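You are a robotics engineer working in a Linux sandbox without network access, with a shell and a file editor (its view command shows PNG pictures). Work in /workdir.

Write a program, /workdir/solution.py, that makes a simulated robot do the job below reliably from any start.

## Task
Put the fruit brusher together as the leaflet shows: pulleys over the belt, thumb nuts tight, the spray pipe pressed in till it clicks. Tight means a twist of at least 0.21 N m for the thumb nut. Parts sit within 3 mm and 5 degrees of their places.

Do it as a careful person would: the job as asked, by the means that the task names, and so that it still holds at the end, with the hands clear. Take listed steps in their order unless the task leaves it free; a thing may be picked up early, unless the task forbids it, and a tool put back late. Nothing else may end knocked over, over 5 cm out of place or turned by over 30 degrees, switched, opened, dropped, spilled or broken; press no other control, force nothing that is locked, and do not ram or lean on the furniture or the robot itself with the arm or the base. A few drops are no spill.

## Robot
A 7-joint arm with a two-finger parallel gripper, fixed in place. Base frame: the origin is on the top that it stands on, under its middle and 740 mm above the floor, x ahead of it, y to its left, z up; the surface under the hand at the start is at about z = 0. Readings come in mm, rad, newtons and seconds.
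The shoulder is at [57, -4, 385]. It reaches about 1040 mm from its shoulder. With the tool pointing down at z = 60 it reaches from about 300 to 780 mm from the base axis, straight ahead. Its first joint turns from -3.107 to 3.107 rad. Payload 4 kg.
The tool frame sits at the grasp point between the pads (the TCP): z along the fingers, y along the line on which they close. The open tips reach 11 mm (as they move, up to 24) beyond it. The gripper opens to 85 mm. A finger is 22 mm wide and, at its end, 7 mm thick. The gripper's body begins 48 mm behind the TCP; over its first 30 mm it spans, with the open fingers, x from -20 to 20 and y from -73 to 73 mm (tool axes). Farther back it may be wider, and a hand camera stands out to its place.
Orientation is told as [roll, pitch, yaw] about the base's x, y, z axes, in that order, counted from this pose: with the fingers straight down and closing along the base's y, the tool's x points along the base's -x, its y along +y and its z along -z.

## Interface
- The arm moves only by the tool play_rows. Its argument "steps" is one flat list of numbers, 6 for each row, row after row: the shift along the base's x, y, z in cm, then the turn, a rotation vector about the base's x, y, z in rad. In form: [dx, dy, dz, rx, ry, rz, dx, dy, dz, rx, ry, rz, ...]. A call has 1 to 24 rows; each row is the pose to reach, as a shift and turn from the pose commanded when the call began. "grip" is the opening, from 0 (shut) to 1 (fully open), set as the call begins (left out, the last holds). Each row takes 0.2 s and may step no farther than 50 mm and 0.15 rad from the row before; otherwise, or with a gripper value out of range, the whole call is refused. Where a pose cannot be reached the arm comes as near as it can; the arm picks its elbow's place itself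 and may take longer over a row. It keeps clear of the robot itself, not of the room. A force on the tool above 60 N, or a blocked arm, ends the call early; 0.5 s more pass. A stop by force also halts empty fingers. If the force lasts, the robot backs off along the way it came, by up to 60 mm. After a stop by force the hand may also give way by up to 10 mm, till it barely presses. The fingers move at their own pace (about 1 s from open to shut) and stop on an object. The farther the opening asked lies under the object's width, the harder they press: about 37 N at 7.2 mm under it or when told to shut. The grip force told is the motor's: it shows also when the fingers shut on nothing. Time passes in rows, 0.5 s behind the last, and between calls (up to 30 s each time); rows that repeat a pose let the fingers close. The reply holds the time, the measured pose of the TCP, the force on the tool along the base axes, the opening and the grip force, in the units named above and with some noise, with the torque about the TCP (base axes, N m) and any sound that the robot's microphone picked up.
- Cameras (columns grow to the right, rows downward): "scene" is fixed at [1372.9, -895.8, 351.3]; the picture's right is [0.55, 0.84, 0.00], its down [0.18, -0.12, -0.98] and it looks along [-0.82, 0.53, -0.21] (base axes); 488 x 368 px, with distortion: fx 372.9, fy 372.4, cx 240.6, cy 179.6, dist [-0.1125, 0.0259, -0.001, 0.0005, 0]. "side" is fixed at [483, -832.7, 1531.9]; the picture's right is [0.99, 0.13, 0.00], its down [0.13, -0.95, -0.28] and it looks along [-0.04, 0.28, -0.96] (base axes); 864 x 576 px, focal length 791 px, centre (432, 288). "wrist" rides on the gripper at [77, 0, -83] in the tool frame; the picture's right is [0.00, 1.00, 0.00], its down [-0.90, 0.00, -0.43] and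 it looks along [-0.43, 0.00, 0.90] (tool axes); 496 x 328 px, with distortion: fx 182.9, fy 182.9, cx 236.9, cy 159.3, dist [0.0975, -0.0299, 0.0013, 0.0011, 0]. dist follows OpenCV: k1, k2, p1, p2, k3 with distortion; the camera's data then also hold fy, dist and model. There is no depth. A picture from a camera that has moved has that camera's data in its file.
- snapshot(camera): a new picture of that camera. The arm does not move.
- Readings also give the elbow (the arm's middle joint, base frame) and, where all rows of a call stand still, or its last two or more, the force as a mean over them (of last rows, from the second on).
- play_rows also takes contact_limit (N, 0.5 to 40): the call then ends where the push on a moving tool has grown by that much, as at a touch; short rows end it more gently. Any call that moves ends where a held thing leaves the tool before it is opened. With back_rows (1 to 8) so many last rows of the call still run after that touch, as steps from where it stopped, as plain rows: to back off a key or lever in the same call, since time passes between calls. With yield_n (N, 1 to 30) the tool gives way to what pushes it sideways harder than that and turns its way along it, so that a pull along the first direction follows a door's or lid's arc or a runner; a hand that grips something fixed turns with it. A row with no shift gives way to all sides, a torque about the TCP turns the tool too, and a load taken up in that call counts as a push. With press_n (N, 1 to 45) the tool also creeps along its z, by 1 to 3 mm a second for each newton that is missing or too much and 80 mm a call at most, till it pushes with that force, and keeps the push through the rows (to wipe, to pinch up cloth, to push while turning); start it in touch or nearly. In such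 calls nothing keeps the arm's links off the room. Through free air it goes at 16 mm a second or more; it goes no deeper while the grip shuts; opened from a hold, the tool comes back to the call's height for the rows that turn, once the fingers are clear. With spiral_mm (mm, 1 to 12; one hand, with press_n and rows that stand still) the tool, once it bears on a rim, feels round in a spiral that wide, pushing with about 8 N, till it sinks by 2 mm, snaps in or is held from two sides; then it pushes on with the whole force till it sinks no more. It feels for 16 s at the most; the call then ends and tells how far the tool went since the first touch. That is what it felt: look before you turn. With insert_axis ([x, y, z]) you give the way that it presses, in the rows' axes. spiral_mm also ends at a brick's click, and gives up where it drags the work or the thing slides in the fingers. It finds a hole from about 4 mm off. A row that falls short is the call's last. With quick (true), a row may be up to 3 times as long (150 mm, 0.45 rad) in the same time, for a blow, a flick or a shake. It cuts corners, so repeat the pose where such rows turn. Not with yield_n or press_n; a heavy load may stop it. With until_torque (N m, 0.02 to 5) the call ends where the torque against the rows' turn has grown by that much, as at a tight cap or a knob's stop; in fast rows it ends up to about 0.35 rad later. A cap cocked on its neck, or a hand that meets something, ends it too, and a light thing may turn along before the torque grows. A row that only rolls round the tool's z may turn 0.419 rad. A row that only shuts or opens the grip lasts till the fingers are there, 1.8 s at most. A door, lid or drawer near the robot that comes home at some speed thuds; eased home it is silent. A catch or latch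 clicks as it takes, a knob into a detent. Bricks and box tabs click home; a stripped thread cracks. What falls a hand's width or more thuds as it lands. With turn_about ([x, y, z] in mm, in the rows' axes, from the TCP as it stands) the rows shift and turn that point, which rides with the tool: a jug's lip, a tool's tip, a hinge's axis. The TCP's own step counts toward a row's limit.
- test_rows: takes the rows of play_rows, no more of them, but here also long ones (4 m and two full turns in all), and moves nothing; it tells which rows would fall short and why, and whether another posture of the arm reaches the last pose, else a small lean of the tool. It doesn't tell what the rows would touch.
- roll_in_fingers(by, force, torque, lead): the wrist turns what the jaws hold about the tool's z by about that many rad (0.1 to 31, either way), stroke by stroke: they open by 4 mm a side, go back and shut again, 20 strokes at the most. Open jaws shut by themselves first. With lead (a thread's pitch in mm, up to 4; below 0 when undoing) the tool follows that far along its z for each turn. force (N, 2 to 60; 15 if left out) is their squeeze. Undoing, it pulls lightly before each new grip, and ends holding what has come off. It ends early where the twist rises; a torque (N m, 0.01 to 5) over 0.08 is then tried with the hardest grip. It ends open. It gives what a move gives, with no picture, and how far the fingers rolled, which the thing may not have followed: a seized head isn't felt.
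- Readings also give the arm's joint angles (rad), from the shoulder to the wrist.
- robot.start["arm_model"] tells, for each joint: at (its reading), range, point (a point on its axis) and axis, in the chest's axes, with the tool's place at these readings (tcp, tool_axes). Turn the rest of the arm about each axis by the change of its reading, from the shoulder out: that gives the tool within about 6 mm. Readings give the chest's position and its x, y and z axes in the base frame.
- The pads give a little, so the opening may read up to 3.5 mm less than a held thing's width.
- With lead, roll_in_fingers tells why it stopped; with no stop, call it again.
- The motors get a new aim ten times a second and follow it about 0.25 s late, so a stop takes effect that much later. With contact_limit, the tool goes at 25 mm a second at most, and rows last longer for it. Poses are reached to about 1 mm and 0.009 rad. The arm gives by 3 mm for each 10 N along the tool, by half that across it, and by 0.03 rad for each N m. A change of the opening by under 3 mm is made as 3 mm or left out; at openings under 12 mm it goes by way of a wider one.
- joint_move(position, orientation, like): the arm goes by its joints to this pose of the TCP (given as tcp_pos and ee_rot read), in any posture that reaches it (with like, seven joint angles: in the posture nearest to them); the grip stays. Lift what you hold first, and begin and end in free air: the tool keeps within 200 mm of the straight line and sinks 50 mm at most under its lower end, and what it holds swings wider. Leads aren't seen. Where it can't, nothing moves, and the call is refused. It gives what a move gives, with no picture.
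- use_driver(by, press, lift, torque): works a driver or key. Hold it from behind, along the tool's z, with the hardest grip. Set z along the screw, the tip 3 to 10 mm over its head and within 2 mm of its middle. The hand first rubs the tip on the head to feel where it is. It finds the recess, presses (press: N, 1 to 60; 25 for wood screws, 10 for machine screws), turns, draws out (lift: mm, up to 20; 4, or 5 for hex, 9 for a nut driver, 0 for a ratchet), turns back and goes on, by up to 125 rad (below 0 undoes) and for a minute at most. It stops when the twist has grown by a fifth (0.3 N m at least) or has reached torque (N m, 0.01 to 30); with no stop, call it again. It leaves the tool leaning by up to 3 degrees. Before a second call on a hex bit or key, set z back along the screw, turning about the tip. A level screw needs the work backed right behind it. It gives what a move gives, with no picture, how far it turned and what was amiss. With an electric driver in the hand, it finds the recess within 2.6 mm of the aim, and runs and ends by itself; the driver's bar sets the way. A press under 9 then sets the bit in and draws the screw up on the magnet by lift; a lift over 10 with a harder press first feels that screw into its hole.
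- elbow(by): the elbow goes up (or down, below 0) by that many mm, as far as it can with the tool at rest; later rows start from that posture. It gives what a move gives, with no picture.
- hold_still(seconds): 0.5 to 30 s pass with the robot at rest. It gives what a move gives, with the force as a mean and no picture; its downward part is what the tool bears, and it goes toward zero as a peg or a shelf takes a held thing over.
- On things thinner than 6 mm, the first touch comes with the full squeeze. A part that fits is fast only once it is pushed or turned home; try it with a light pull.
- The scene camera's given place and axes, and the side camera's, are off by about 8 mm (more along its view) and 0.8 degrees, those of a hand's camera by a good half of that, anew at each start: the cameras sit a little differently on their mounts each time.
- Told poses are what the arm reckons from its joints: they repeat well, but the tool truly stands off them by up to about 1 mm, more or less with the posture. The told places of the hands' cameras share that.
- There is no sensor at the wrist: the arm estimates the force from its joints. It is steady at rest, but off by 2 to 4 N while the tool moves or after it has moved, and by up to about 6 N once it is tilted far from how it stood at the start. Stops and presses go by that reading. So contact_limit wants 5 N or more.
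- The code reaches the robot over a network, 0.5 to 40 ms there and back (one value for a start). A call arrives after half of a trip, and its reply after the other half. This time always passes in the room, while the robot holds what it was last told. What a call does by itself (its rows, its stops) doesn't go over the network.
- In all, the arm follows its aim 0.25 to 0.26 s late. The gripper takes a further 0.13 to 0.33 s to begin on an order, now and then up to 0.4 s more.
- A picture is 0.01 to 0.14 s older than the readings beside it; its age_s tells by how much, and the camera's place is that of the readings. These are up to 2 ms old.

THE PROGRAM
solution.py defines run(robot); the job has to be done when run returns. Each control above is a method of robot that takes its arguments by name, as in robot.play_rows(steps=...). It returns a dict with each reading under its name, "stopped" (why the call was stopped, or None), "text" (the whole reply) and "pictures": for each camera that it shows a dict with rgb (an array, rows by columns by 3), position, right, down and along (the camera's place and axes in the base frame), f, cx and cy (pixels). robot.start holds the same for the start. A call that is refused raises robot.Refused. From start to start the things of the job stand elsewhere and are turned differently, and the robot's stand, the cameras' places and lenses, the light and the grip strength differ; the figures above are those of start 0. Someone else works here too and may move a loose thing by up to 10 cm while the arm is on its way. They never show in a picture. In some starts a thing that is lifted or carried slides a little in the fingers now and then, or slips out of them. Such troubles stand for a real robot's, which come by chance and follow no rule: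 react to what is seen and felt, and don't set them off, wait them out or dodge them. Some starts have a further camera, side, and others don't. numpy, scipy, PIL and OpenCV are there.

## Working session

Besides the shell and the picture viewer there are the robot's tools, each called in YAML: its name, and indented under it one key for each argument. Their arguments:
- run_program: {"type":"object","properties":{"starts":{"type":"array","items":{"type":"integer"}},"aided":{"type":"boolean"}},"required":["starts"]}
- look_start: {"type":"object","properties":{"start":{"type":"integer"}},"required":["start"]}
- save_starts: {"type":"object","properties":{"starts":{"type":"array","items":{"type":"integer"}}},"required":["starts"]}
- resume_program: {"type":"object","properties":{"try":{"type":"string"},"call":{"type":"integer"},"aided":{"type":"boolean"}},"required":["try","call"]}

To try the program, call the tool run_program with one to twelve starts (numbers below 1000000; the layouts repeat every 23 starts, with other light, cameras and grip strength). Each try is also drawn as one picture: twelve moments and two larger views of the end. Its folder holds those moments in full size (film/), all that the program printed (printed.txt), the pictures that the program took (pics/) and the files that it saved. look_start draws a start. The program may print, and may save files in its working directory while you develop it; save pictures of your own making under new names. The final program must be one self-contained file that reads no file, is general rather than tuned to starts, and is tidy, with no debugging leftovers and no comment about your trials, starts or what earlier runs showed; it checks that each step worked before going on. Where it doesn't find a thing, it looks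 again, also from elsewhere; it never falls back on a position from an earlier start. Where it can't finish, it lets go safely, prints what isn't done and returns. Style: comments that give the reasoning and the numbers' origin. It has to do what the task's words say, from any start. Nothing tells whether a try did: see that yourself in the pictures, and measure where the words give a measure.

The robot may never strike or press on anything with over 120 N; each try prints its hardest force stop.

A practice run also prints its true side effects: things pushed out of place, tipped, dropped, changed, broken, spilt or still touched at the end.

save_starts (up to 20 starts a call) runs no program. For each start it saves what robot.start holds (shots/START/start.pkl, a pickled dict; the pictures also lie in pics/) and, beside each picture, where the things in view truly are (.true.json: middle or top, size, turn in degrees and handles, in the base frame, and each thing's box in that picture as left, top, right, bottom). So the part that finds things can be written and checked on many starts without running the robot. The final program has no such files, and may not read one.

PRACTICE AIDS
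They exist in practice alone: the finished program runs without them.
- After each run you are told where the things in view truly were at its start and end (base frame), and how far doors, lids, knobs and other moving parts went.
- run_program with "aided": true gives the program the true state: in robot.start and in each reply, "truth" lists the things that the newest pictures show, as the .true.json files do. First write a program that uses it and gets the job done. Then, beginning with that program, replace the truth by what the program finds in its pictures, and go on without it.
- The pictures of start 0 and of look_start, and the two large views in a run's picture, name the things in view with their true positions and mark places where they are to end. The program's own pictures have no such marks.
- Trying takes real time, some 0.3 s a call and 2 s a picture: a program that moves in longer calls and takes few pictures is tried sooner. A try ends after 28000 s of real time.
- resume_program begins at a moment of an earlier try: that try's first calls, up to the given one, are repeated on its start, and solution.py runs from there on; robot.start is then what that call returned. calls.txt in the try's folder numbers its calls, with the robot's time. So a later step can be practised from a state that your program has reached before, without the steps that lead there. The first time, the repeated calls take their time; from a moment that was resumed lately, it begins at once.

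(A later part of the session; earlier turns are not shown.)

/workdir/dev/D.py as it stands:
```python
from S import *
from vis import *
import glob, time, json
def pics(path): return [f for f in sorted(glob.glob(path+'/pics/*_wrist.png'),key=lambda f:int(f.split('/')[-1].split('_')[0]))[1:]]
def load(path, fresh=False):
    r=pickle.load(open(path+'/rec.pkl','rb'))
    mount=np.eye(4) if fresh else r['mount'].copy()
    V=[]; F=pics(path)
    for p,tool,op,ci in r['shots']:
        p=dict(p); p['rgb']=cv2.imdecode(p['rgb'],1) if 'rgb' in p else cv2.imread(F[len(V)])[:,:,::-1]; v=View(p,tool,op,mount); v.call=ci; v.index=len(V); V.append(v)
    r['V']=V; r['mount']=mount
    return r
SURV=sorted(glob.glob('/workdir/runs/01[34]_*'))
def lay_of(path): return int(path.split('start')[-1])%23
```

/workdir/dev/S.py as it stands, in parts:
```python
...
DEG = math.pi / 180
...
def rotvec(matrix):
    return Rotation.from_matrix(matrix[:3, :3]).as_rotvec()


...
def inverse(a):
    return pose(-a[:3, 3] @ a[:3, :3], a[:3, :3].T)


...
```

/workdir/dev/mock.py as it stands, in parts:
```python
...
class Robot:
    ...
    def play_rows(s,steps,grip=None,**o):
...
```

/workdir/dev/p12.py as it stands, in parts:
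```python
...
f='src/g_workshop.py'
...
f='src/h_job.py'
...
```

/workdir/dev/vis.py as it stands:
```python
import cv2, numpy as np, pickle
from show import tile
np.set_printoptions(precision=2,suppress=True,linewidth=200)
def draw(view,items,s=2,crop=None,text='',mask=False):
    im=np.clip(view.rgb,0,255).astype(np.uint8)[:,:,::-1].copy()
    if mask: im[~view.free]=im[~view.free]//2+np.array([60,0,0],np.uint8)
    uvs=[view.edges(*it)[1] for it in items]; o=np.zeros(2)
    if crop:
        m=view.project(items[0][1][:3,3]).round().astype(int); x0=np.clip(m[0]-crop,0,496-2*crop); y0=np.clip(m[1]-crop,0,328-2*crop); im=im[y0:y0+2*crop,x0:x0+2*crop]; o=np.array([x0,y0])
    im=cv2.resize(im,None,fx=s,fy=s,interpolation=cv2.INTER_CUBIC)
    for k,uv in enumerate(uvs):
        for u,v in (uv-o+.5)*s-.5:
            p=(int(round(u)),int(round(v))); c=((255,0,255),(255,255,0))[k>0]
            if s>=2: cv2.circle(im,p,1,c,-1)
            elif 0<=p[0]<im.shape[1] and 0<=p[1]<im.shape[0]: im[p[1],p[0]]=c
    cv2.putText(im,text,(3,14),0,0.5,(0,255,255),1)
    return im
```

View /workdir/v/a.png

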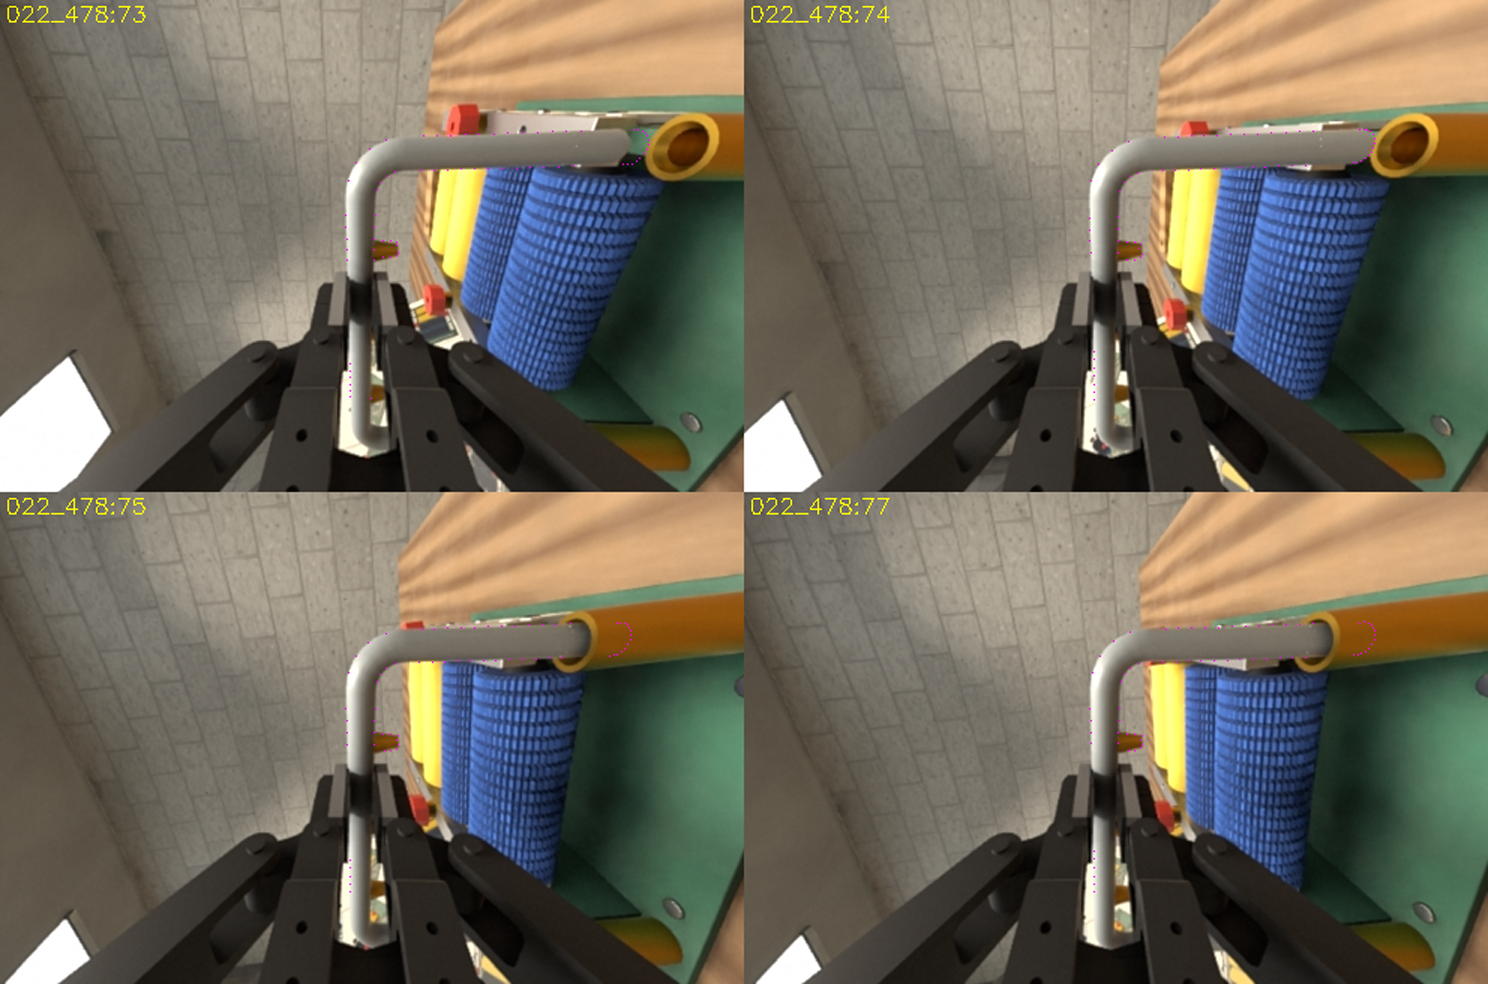

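View /workdir/runs/022_start478/film/11_984s.png

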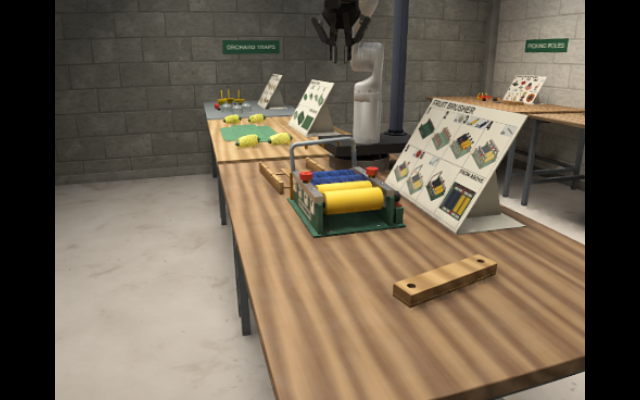

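```bash
cd /workdir/dev; python - <<'E'
from D import *
np.set_printoptions(precision=1,suppress=True,linewidth=200)
r=pickle.load(open('../runs/022_start478/rec.pkl','rb'))
for c in r['calls']:
    if c['c']>=305: print(c['c'],c['n'],c['o'],(c['why'] or '')[:50],c['goal'][:3,3],c['tool'][:3,3],np.round(rotvec(c['tool']@inverse(c['goal']))/DEG,1),np.round(c['q'],2).tolist(),c['f'],c['w'])
E
```

```text
305 1 {'grip': 0.35294117647058826}  [ 645.2 -114.2  148.9] [ 645.2 -114.   148.9] [ 0.1 -0.1  0.1] [-0.15, 0.82, 0.08, 1.53, -0.11, 0.58, 0.09] [1.1, -1.7, 1.0] 30.2
306 15 {}  [ 702.4 -102.    81.7] [ 702.1 -101.7   82.2] [-0.   0.1 -0.2] [-0.29, 1.18, -0.34, 0.97, 0.36, 1.05, 1.54] [0.2, -1.1, 1.9] 30.2
308 2 {}  [ 701.6 -103.    66.8] [ 702.  -102.6   67. ] [-0.   0.1 -0. ] [-0.29, 1.2, -0.34, 0.97, 0.37, 1.02, 1.56] [1.0, -2.3, 0.7] 30.2
309 9 {'contact_limit': 12}  [ 701.6 -103.    26.8] [ 701.7 -103.2   26.7] [-0.   0.1  0. ] [-0.29, 1.26, -0.33, 0.96, 0.38, 0.97, 1.56] [2.4, -1.0, 1.3] 30.2
310 1 {'grip': 0.0}  [ 701.6 -103.    26.8] [ 701.7 -103.2   26.7] [-0.   0.1  0. ] [-0.29, 1.26, -0.33, 0.96, 0.38, 0.97, 1.56] [2.4, -1.2, 1.3] 11.9
311 11 {'contact_limit': 20}  [ 701.6 -103.    71.8] [ 701.6 -103.4   72. ] [-0.   0.1  0. ] [-0.29, 1.19, -0.34, 0.97, 0.37, 1.03, 1.56] [2.2, 2.4, -0.8] 11.9
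313 35 {}  [ 305.2 -257.5  187.4] [ 305.6 -257.4  187.5] [-0.2 -0.   0. ] [-2.53, 1.72, -0.79, 2.23, -0.76, 0.48, 1.44] [4.7, -3.5, -0.8] 11.9
315 2 {}  [ 309.3 -256.9  188.2] [ 309.  -256.9  188.4] [-0.1  0.   0.2] [-2.61, 1.8, -0.85, 2.33, -0.89, 0.27, 1.57] [2.5, -3.5, 0.2] 11.9
317 2 {}  [ 308.9 -256.   182. ] [ 309.2 -256.1  182.3] [-0.2 -0.   0.2] [-2.61, 1.8, -0.84, 2.32, -0.89, 0.28, 1.6] [3.9, -2.9, -0.9] 11.9
318 11 {'contact_limit': 12} stopped in row 8: the force on the tool changed by [ 308.9 -256.   153.5] [ 309.8 -256.5  173.2] [ 0.5 -0.7 -0.2] [-2.61, 1.82, -0.81, 2.3, -0.88, 0.3, 1.6] [4.3, -5.5, 3.5] 11.9
319 4 {'press_n': 12, 'insert_axis': [0, 0, -1], 'spiral_mm': 3.5} stopped in row 4: it sank and bears again, or is h [ 309.8 -256.5  173.2] [ 307.9 -264.3  163.7] [ 4.4 -3.2 -0.7] [-2.59, 1.84, -0.76, 2.23, -0.86, 0.41, 1.54] [3.7, -3.7, 2.1] 11.9
320 4 {}  [ 307.9 -264.3  189. ] [ 307.6 -264.9  165.5] [0.7 3.9 0.3] [-2.59, 1.81, -0.81, 2.28, -0.9, 0.31, 1.52] [6.1, -6.0, -12.9] 11.9
322 4 {}  [ 308.1 -255.9  189.2] [ 308.9 -255.   212.7] [-0.7 -4.  -0.1] [-2.62, 1.81, -0.86, 2.34, -0.88, 0.32, 1.58] [4.8, -5.2, -1.1] 11.9
324 5 {}  [ 309.5 -256.6  181.3] [ 309.4 -256.7  180.9] [ 0.3 -0.   0. ] [-2.61, 1.81, -0.84, 2.32, -0.88, 0.28, 1.58] [5.0, -2.3, 1.9] 11.9
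325 11 {'contact_limit': 12} stopped in row 8: the force on the tool changed by [ 309.5 -256.6  152.8] [ 309.4 -257.3  172.3] [ 0.6 -0.6 -0.1] [-2.61, 1.83, -0.81, 2.29, -0.86, 0.3, 1.58] [2.2, -3.4, 4.2] 11.9
326 4 {'press_n': 12, 'insert_axis': [0, 0, -1], 'spiral_mm': 3.5} stopped in row 4: it sank and bears again, or is h [ 309.4 -257.3  172.3] [ 309.4 -263.6  164.1] [ 4.  -2.2 -2.2] [-2.64, 1.88, -0.79, 2.27, -0.87, 0.32, 1.55] [3.7, -5.5, 1.8] 11.9
327 4 {}  [ 309.4 -263.6  188.3] [ 308.8 -264.9  166.3] [1.  3.6 0.2] [-2.64, 1.86, -0.84, 2.31, -0.91, 0.22, 1.53] [6.4, -6.8, -14.2] 11.9
329 21 {} stopped in row 3: the arm was blocked; the command [ 833.8 -191.7  138.4] [ 319.9 -273.5  168.2] [  7.    0.8 -16.3] [-2.59, 1.85, -1.06, 2.38, -1.0, -0.11, 1.46] [1.5, -8.9, -12.7] 11.9
330 35 {'contact_limit': 8} stopped in row 5: the force on the tool changed by [ 319.9 -273.5    0. ] [ 321.  -270.7  164. ] [-1.5 -1.4  0.4] [-2.6, 1.87, -1.02, 2.36, -0.96, -0.06, 1.48] [0.6, -3.7, -4.1] 11.9
331 1 {'grip': 0.23529411764705882}  [ 321.  -270.7  164. ] [ 321.3 -270.4  163.9] [0.6 0.3 0. ] [-2.59, 1.86, -1.03, 2.37, -0.97, -0.07, 1.47] [1.7, -3.6, -1.5] 20.2
332 6 {}  [ 267.5 -265.1  175.3] [ 267.8 -264.8  175.4] [ 0.6  0.3 -0. ] [-2.64, 1.59, -0.83, 2.36, -0.92, 0.26, 1.42] [2.2, -3.8, 1.6] 20.2
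333 17 {'contact_limit': 15}  [ 218.8 -259.9  235.6] [ 218.9 -259.8  235.1] [ 0.6  0.3 -0. ] [-2.7, 1.27, -0.76, 2.39, -0.84, 0.56, 1.25] [3.5, -3.9, -1.8] 20.5
334 15 {}  [ 474.2 -242.6  390. ] [ 474.6 -242.7  389.9] [-0.3  0.2 -0.6] [-0.87, 0.49, -0.57, 1.35, 0.27, 1.38, -0.23] [1.9, -1.3, 0.4] 20.5
```

```bash
cd /workdir; cat > solution.py <<'E'
def run(robot):
    robot.snapshot(camera="wrist")
    rows=[]
    for k in range(1,10): rows+=[0,0,0.5*k,0,0,0]
    r=robot.play_rows(steps=rows+rows[-6:],contact_limit=20); print(r['text'])
    robot.snapshot(camera="wrist")
    r=robot.hold_still(seconds=5)
    robot.snapshot(camera="wrist")
E
cat src/c_camera.py
```

```text
# -------------------------------------------------------------------------- the camera

CAMERA = np.array([77.0, 0.0, -83.0])  # its place in the tool's frame
# The middle of the part of the picture that the fingers leave free, as a ray in tool axes.
SIGHT = np.array([-math.sin(12 * DEG), 0.0, math.cos(12 * DEG)])


class View:
    """One picture of the hand camera.  `mount` corrects the camera's told pose."""

    def __init__(self, picture, tool, opening, mount):
        self.rgb = np.asarray(picture["rgb"], np.float32)
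        axes = np.column_stack([picture["right"], picture["down"], picture["along"]])
        self.told = pose(picture["position"], orthonormal(axes))
        self.focal = np.array([picture["f"], picture.get("fy", picture["f"])])
        self.middle = np.array([picture["cx"], picture["cy"]])
        self.distortion = np.array(picture.get("dist", np.zeros(5)), float)
        self.tool, self.mount = tool, mount
        # What the hand and the border leave free, with 3 pixels to spare.
        mask = self.covered(moved(tool, finger_solids(opening) + body_solids(opening)[:4]))
        mask[[0, -1]] = mask[:, [0, -1]] = 1
        self.free = cv2.dilate(mask, np.ones((7, 7), np.uint8)) == 0

    @property
    def camera(self):
        return self.told @ self.mount

    @property
    def eye(self):
        return self.camera[:3, 3]

    def pixels(self, local):
        """Where points in the camera's own axes show (OpenCV's model of the lens)."""
        depth = np.maximum(local[..., 2], 1e-3)
        x, y = local[..., 0] / depth, local[..., 1] / depth
        k1, k2, p1, p2, k3 = self.distortion
        square = np.minimum(x * x + y * y, 3.0)  # the model folds back beyond the corners
        gain = 1 + square * (k1 + square * (k2 + square * k3))
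        return np.stack([x * gain + 2 * p1 * x * y + p2 * (square + 2 * x * x),
                         y * gain + p1 * (square + 2 * y * y) + 2 * p2 * x * y],
                        -1) * self.focal + self.middle

    def project(self, points):
        return self.pixels(apply(inverse(self.camera), points))

    def covered(self, solids):
        """A mask of the pixels that these solids cover."""
        mask = np.zeros(self.rgb.shape[:2], np.uint8)
        for solid in solids:
            local = apply(inverse(self.camera), skin([solid], 12))
            local = local[local[:, 2] > 0.45 * np.hypot(local[:, 0], local[:, 1])]
            outline = cv2.convexHull(self.pixels(local).astype(np.float32))
            if outline is not None:
                cv2.fillConvexPoly(mask, outline.round().astype(np.int32), 1)
        return mask

    def lookup(self, image, pixels):
        """Nearest values of a picture-sized array; what lies outside gets the border's."""
        column = np.clip(pixels[..., 0] + 0.5, 0, image.shape[1] - 1).astype(int)
        row = np.clip(pixels[..., 1] + 0.5, 0, image.shape[0] - 1).astype(int)
        return image[row, column]

    def sees(self, points):
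        return self.lookup(self.free, self.project(points))

    def gradients(self):
        """Products of the colour gradients (xx, xy, yy), which tell an edge's direction."""
        smooth = cv2.GaussianBlur(self.rgb, (0, 0), 0.7)
        gx, gy = (cv2.Sobel(smooth, cv2.CV_32F, *order, scale=1 / 8) for order in ((1, 0), (0, 1)))
        return np.stack([(gx * gx).sum(2), (gx * gy).sum(2), (gy * gy).sum(2)], -1)

    def edges(self, shape, place, others=None):
        """The shape's visible edge points: places, pixels and normals in the picture."""
        eye = apply(inverse(place), self.eye)
        samples = shape.edges(eye)
        points = apply(place, samples[:, :3])
        keep = self.sees(points)
        keep[keep] = ~shape.opaque.hide(samples[keep, :3], eye)
        if others is not None:
            keep[keep] = ~others.hide(points[keep], self.eye)
        points, tangents = points[keep], samples[keep, 3:] @ place[:3, :3].T
        # An edge that points at the camera has no direction in the picture.
        keep = np.abs((unit(points - self.eye) * tangents).sum(1)) < 0.95
        points, tangents = points[keep], tangents[keep]
        pixels = self.project(points)
        normals = unit(self.project(points + 0.3 * tangents) - pixels)[:, ::-1] * [1, -1]
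        return points, pixels, normals

    def find_edges(self, pixels, normals, reach):
        """How far along each normal the nearest clear edge lies, and how strong it is."""
        steps = np.arange(-reach - 1, reach + 1.01, 0.5)
        line = pixels[:, None] + steps[None, :, None] * normals[:, None]
        sideways = (normals[:, ::-1] * [1, -1])[:, None]
        profile = sum(cv2.remap(self.rgb, (line + k * sideways).astype(np.float32), None,
                                cv2.INTER_CUBIC) for k in (-1, 0, 1)) / 3
        slope = np.linalg.norm(profile[:, 2:] - profile[:, :-2], axis=2)
        steps, inner = steps[2:-2], slope[:, 1:-1]
        merit = inner * (inner >= slope[:, :-2]) * (inner >= slope[:, 2:])
        merit *= np.exp(-(steps / reach) ** 2)
        best, rows = merit.argmax(1), np.arange(len(pixels))
        a, b, c = (slope[rows, best + k] for k in range(3))
        offset = steps[best] + 0.25 * (a - c) / np.minimum(a + c - 2 * b, -1e-6)
        return offset, b * (merit.max(1) > 0)


EDGE = 9.0  # grey levels per pixel: above the camera's grain and the wood's figure


class Match:
    """A shape's edges in one view, held against the picture."""

    def __init__(self, view, shape, place, others, reach):
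        self.points, pixels, normals = view.edges(shape, place, others)
        self.count = len(pixels)
        offset, strength = (view.find_edges(pixels, normals, reach) if self.count
                            else (np.zeros(0), np.zeros(0)))
        clear = strength > EDGE
        self.points, pixels, normals = self.points[clear], pixels[clear], normals[clear]
        self.offset = offset[clear]
        self.hits = int((np.abs(self.offset) < 0.8).sum())
        self.merit = np.exp(-0.5 * (self.offset / 0.6) ** 2).sum()  # hits, counted smoothly
        self.slope = np.stack([((view.project(self.points + 0.1 * axis) - pixels) * normals).sum(1)
                               for axis in (X, Y, Z)], 1) / 0.1

    def jacobian(self, frame):
        """Pixels along the normals per shift along and turn about the axes of `frame`."""
        moment = np.cross(self.points - frame[:3, 3], self.slope)
        return np.c_[self.slope @ frame[:3, :3], moment @ frame[:3, :3]]


def robust_step(jacobian, offset, sigma, so_far, reach):
    """Least squares that discounts stray edges, with a prior of `sigma` on the whole change.

    An edge counts as good to half a pixel, since neighbours on one line err alike.
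    """
    step, prior = np.zeros(len(sigma)), 0.25 / np.square(sigma)
    for _ in range(6):
        weight = 1 / (1 + ((offset - jacobian @ step) / (reach / 5)) ** 2)
        step = np.linalg.solve(jacobian.T @ (jacobian * weight[:, None]) + np.diag(prior),
                               jacobian.T @ (weight * offset) - prior * so_far)
    return step


def nudge(change):
    return pose(change[:3], rot(change[3:6]))


def fit(views, shape, place, sigma, others=None, reaches=(3, 2, 1.5), about=None):
    """Move a shape till its edges lie on those in the views.

    `sigma` tells how far it may shift along and turn about the axes of `about` (its own
    if left out).  Gives the pose and the share of the edge points that found an edge.
    """
    about = place if about is None else about
    local, change = inverse(about) @ place, np.zeros(6)
    for reach in reaches:
        matches = [Match(view, shape, place, others, reach) for view in views]
        jacobian = np.concatenate([m.jacobian(about) for m in matches])
        offset = np.concatenate([m.offset for m in matches])
        step = robust_step(jacobian, offset, sigma, change, reach)
        change += step
        about = about @ nudge(step)
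        place = about @ local
    return place, agreement(views, shape, place, others)


def agreement(views, shape, place, others=None):
    """The share of visible edge points that lie on an edge; low, too, if few are visible."""
    matches = [Match(view, shape, place, others, 1.5) for view in views]
    return sum(m.hits for m in matches) / max(sum(m.count for m in matches), 25)


def search(views, shape, places, span, others=None, plane=(X, Y)):
    """The best of these poses by edge strength, each tried at shifts of up to `span` in a plane."""
    pixel = min(np.linalg.norm(v.eye - places[0][:3, 3]) / v.focal[0] for v in views)
    ticks = np.linspace(-span, span, 2 * math.ceil(span / (1.3 * pixel)) + 1)
    shifts = np.array(list(itertools.product(ticks, ticks)))
    best, best_place = -1.0, places[0]
    for place in places:
        total, count = np.zeros(len(shifts)), 0
        for view in views:
            points, pixels, normals = view.edges(shape, place, others)
            slopes = np.array([view.project(points + axis) - pixels for axis in plane])
            xx, xy, yy = np.moveaxis(view.lookup(
                view.gradients, pixels + np.einsum("sa,anp->snp", shifts, slopes)), -1, 0)
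            nx, ny = normals.T
            across = np.maximum(xx * nx * nx + 2 * xy * nx * ny + yy * ny * ny, 0)
            strength = np.sqrt(across) - 0.5 * np.sqrt(np.maximum(xx + yy - across, 0))
            total += (strength / (np.abs(strength) + 1.5 * EDGE)).sum(1)
            count += len(points)
        total /= max(count, 25)
        if total.max() > best:
            best, best_place = total.max(), pose(shifts[total.argmax()] @ plane) @ place
    return best_place


def fit_mount(views, shape, place):
    """Fit a fixed shape's pose and the camera's mount together.  Changes the mount in place.

    The mount is told to about 5 mm and 0.5 degrees.  Each view may also be off by the 0.4 mm
    that the arm's own reckoning differs with its posture.
    """
    sigma = np.r_[10, 10, 0.25, 0.002, 0.002, 0.1, [5] * 3, [0.01] * 3, [0.4] * 3 * len(views)]
    change, mount = np.zeros(len(sigma)), views[0].mount
    # Each view starts from its own best shift, lest it take one face of a wall for the other.
    change[12:] = np.ravel([search([view], shape, [place], 18)[:3, 3] - place[:3, 3]
                            for view in views])
    for reach in (4, 4, 3, 3, 2, 1.5, 1.5):
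        rows, offsets = [], []
        for i, view in enumerate(views):
            match = Match(view, shape, pose(change[12:].reshape(-1, 3)[i]) @ place, None, reach)
            own = np.zeros((len(match.offset), len(views), 3))
            own[:, i] = match.slope
            rows.append(np.c_[match.jacobian(place), -match.jacobian(view.camera),
                              own.reshape(len(own), 3 * len(views))])
            offsets.append(match.offset)
        step = robust_step(np.concatenate(rows), np.concatenate(offsets), sigma, change, reach)
        change += step
        place = place @ nudge(step)
        mount[:] = mount @ nudge(step[6:])
    return place
```

resume_program:
  try: "022_start478"
  call: 310

```text
start 478: the program ran to its end; ended at 930 s after 5 calls; force stops 0; side effects: brusher pipe is still touched; picture: runs/023_start478/film.png
truly, at the start (base frame, mm): bearing block middle [756.0, -280.0, 15.0], turned 142.0 degrees; bearing block middle [936.0, -399.0, 15.0], turned -11.0 degrees; bearing block middle [613.0, -73.0, 15.0], turned 156.0 degrees; bearing block middle [563.0, -68.0, 15.0], turned 38.0 degrees; bearing block middle [664.0, -146.0, 15.0], turned 3.0 degrees; bearing block middle [756.0, -330.0, 15.0], turned -57.0 degrees; bearing block middle [742.0, -222.0, 15.0], turned -41.0 degrees; bearing block middle [459.0, -79.0, 15.0], turned 91.0 degrees; brush roller middle [154.0, -253.0, 33.0], turned 4.0 degrees; brush roller middle [-2.0, -263.0, 33.0], turned 4.0 degrees; sponge roller middle [232.0, -248.0, 33.0], turned 4.0 degrees; sponge roller middle [76.0, -258.0, 33.0], turned 4.0 degrees; clamp bar middle [406.0, -453.0, 8.0], turned 4.0 degrees; clamp bar middle [633.0,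 -358.0, 8.0], turned 71.0 degrees; thumb nut middle [492.0, -395.0, 12.0], turned 140.0 degrees; thumb nut middle [135.0, -453.0, 12.0], turned 68.0 degrees
truly, at the end (base frame, mm): bearing block middle [489.0, -320.0, 60.0], turned -180.0 degrees; bearing block middle [373.0, -320.0, 60.0], turned 0.0 degrees; bearing block middle [431.0, -149.0, 60.0], turned 180.0 degrees; bearing block middle [489.0, -150.0, 60.0], turned 0.0 degrees; bearing block middle [373.0, -149.0, 60.0], turned 0.0 degrees; bearing block middle [431.0, -319.0, 60.0], turned 0.0 degrees; bearing block middle [547.0, -320.0, 60.0], turned 1.0 degrees; bearing block middle [547.0, -150.0, 60.0], turned -179.0 degrees; brush roller middle [373.0, -225.0, 65.0], turned 0.0 degrees; brush roller middle [431.0, -225.0, 65.0], turned 0.0 degrees; sponge roller middle [547.0, -225.0, 65.0], turned 1.0 degrees; sponge roller middle [489.0, -225.0, 65.0], turned 0.0 degrees; clamp bar middle [460.0, -150.0, 83.0], turned 0.0 degrees; clamp bar middle [460.0, -320.0, 83.0], turned 180.0 degrees; thumb nut middle [460.0, -150.0, 102.0], turned 175.0 degrees; thumb nut middle [460.0, -320.0, 102.0], turned 75.0 degrees
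time_s: 924.3
tcp_pos: [701.7, -103.4, 72.1]
ee_rot: [-0.002, 0.0, -1.545]
wrist_force: [1.8, 0.9, -1.4]
ft_torque: [0.03, 0.4, -0.01]
grip_width: 11.9
grasp_force: 36.5
joint angles: [-0.293, 1.194, -0.339, 0.97, 0.37, 1.031, 1.564]
elbow: [432.0, -117.8, 541.7]
joints allow a turn about the tool's z of: [5.236, -1.745]
chest position: [0.2, -0.0, 384.6]
chest axes: [[1.0, 0.0, 0.0], [0.0, 1.0, 0.0], [0.0, 0.0, 1.0]]
```

```bash
cd /workdir; ls runs/023_start478/pics; python - <<'E'
import cv2,glob,numpy as np
F=sorted(glob.glob('runs/023_start478/pics/*_wrist.png'))[-3:]
G=sorted(glob.glob('runs/022_start478/pics/*_wrist.png'),key=lambda f:int(f.split('/')[-1].split('_')[0]))[74]
ims=[cv2.resize(cv2.imread(f)[60:328,190:450],None,fx=2.6,fy=2.6,interpolation=cv2.INTER_CUBIC) for f in F+[G]]
cv2.imwrite('v/a.png',np.vstack([np.hstack(ims[:2]),np.hstack(ims[2:])]))
E
```

```text
359_wrist.json
359_wrist.png
361_wrist.json
361_wrist.png
363_wrist.json
363_wrist.png
```

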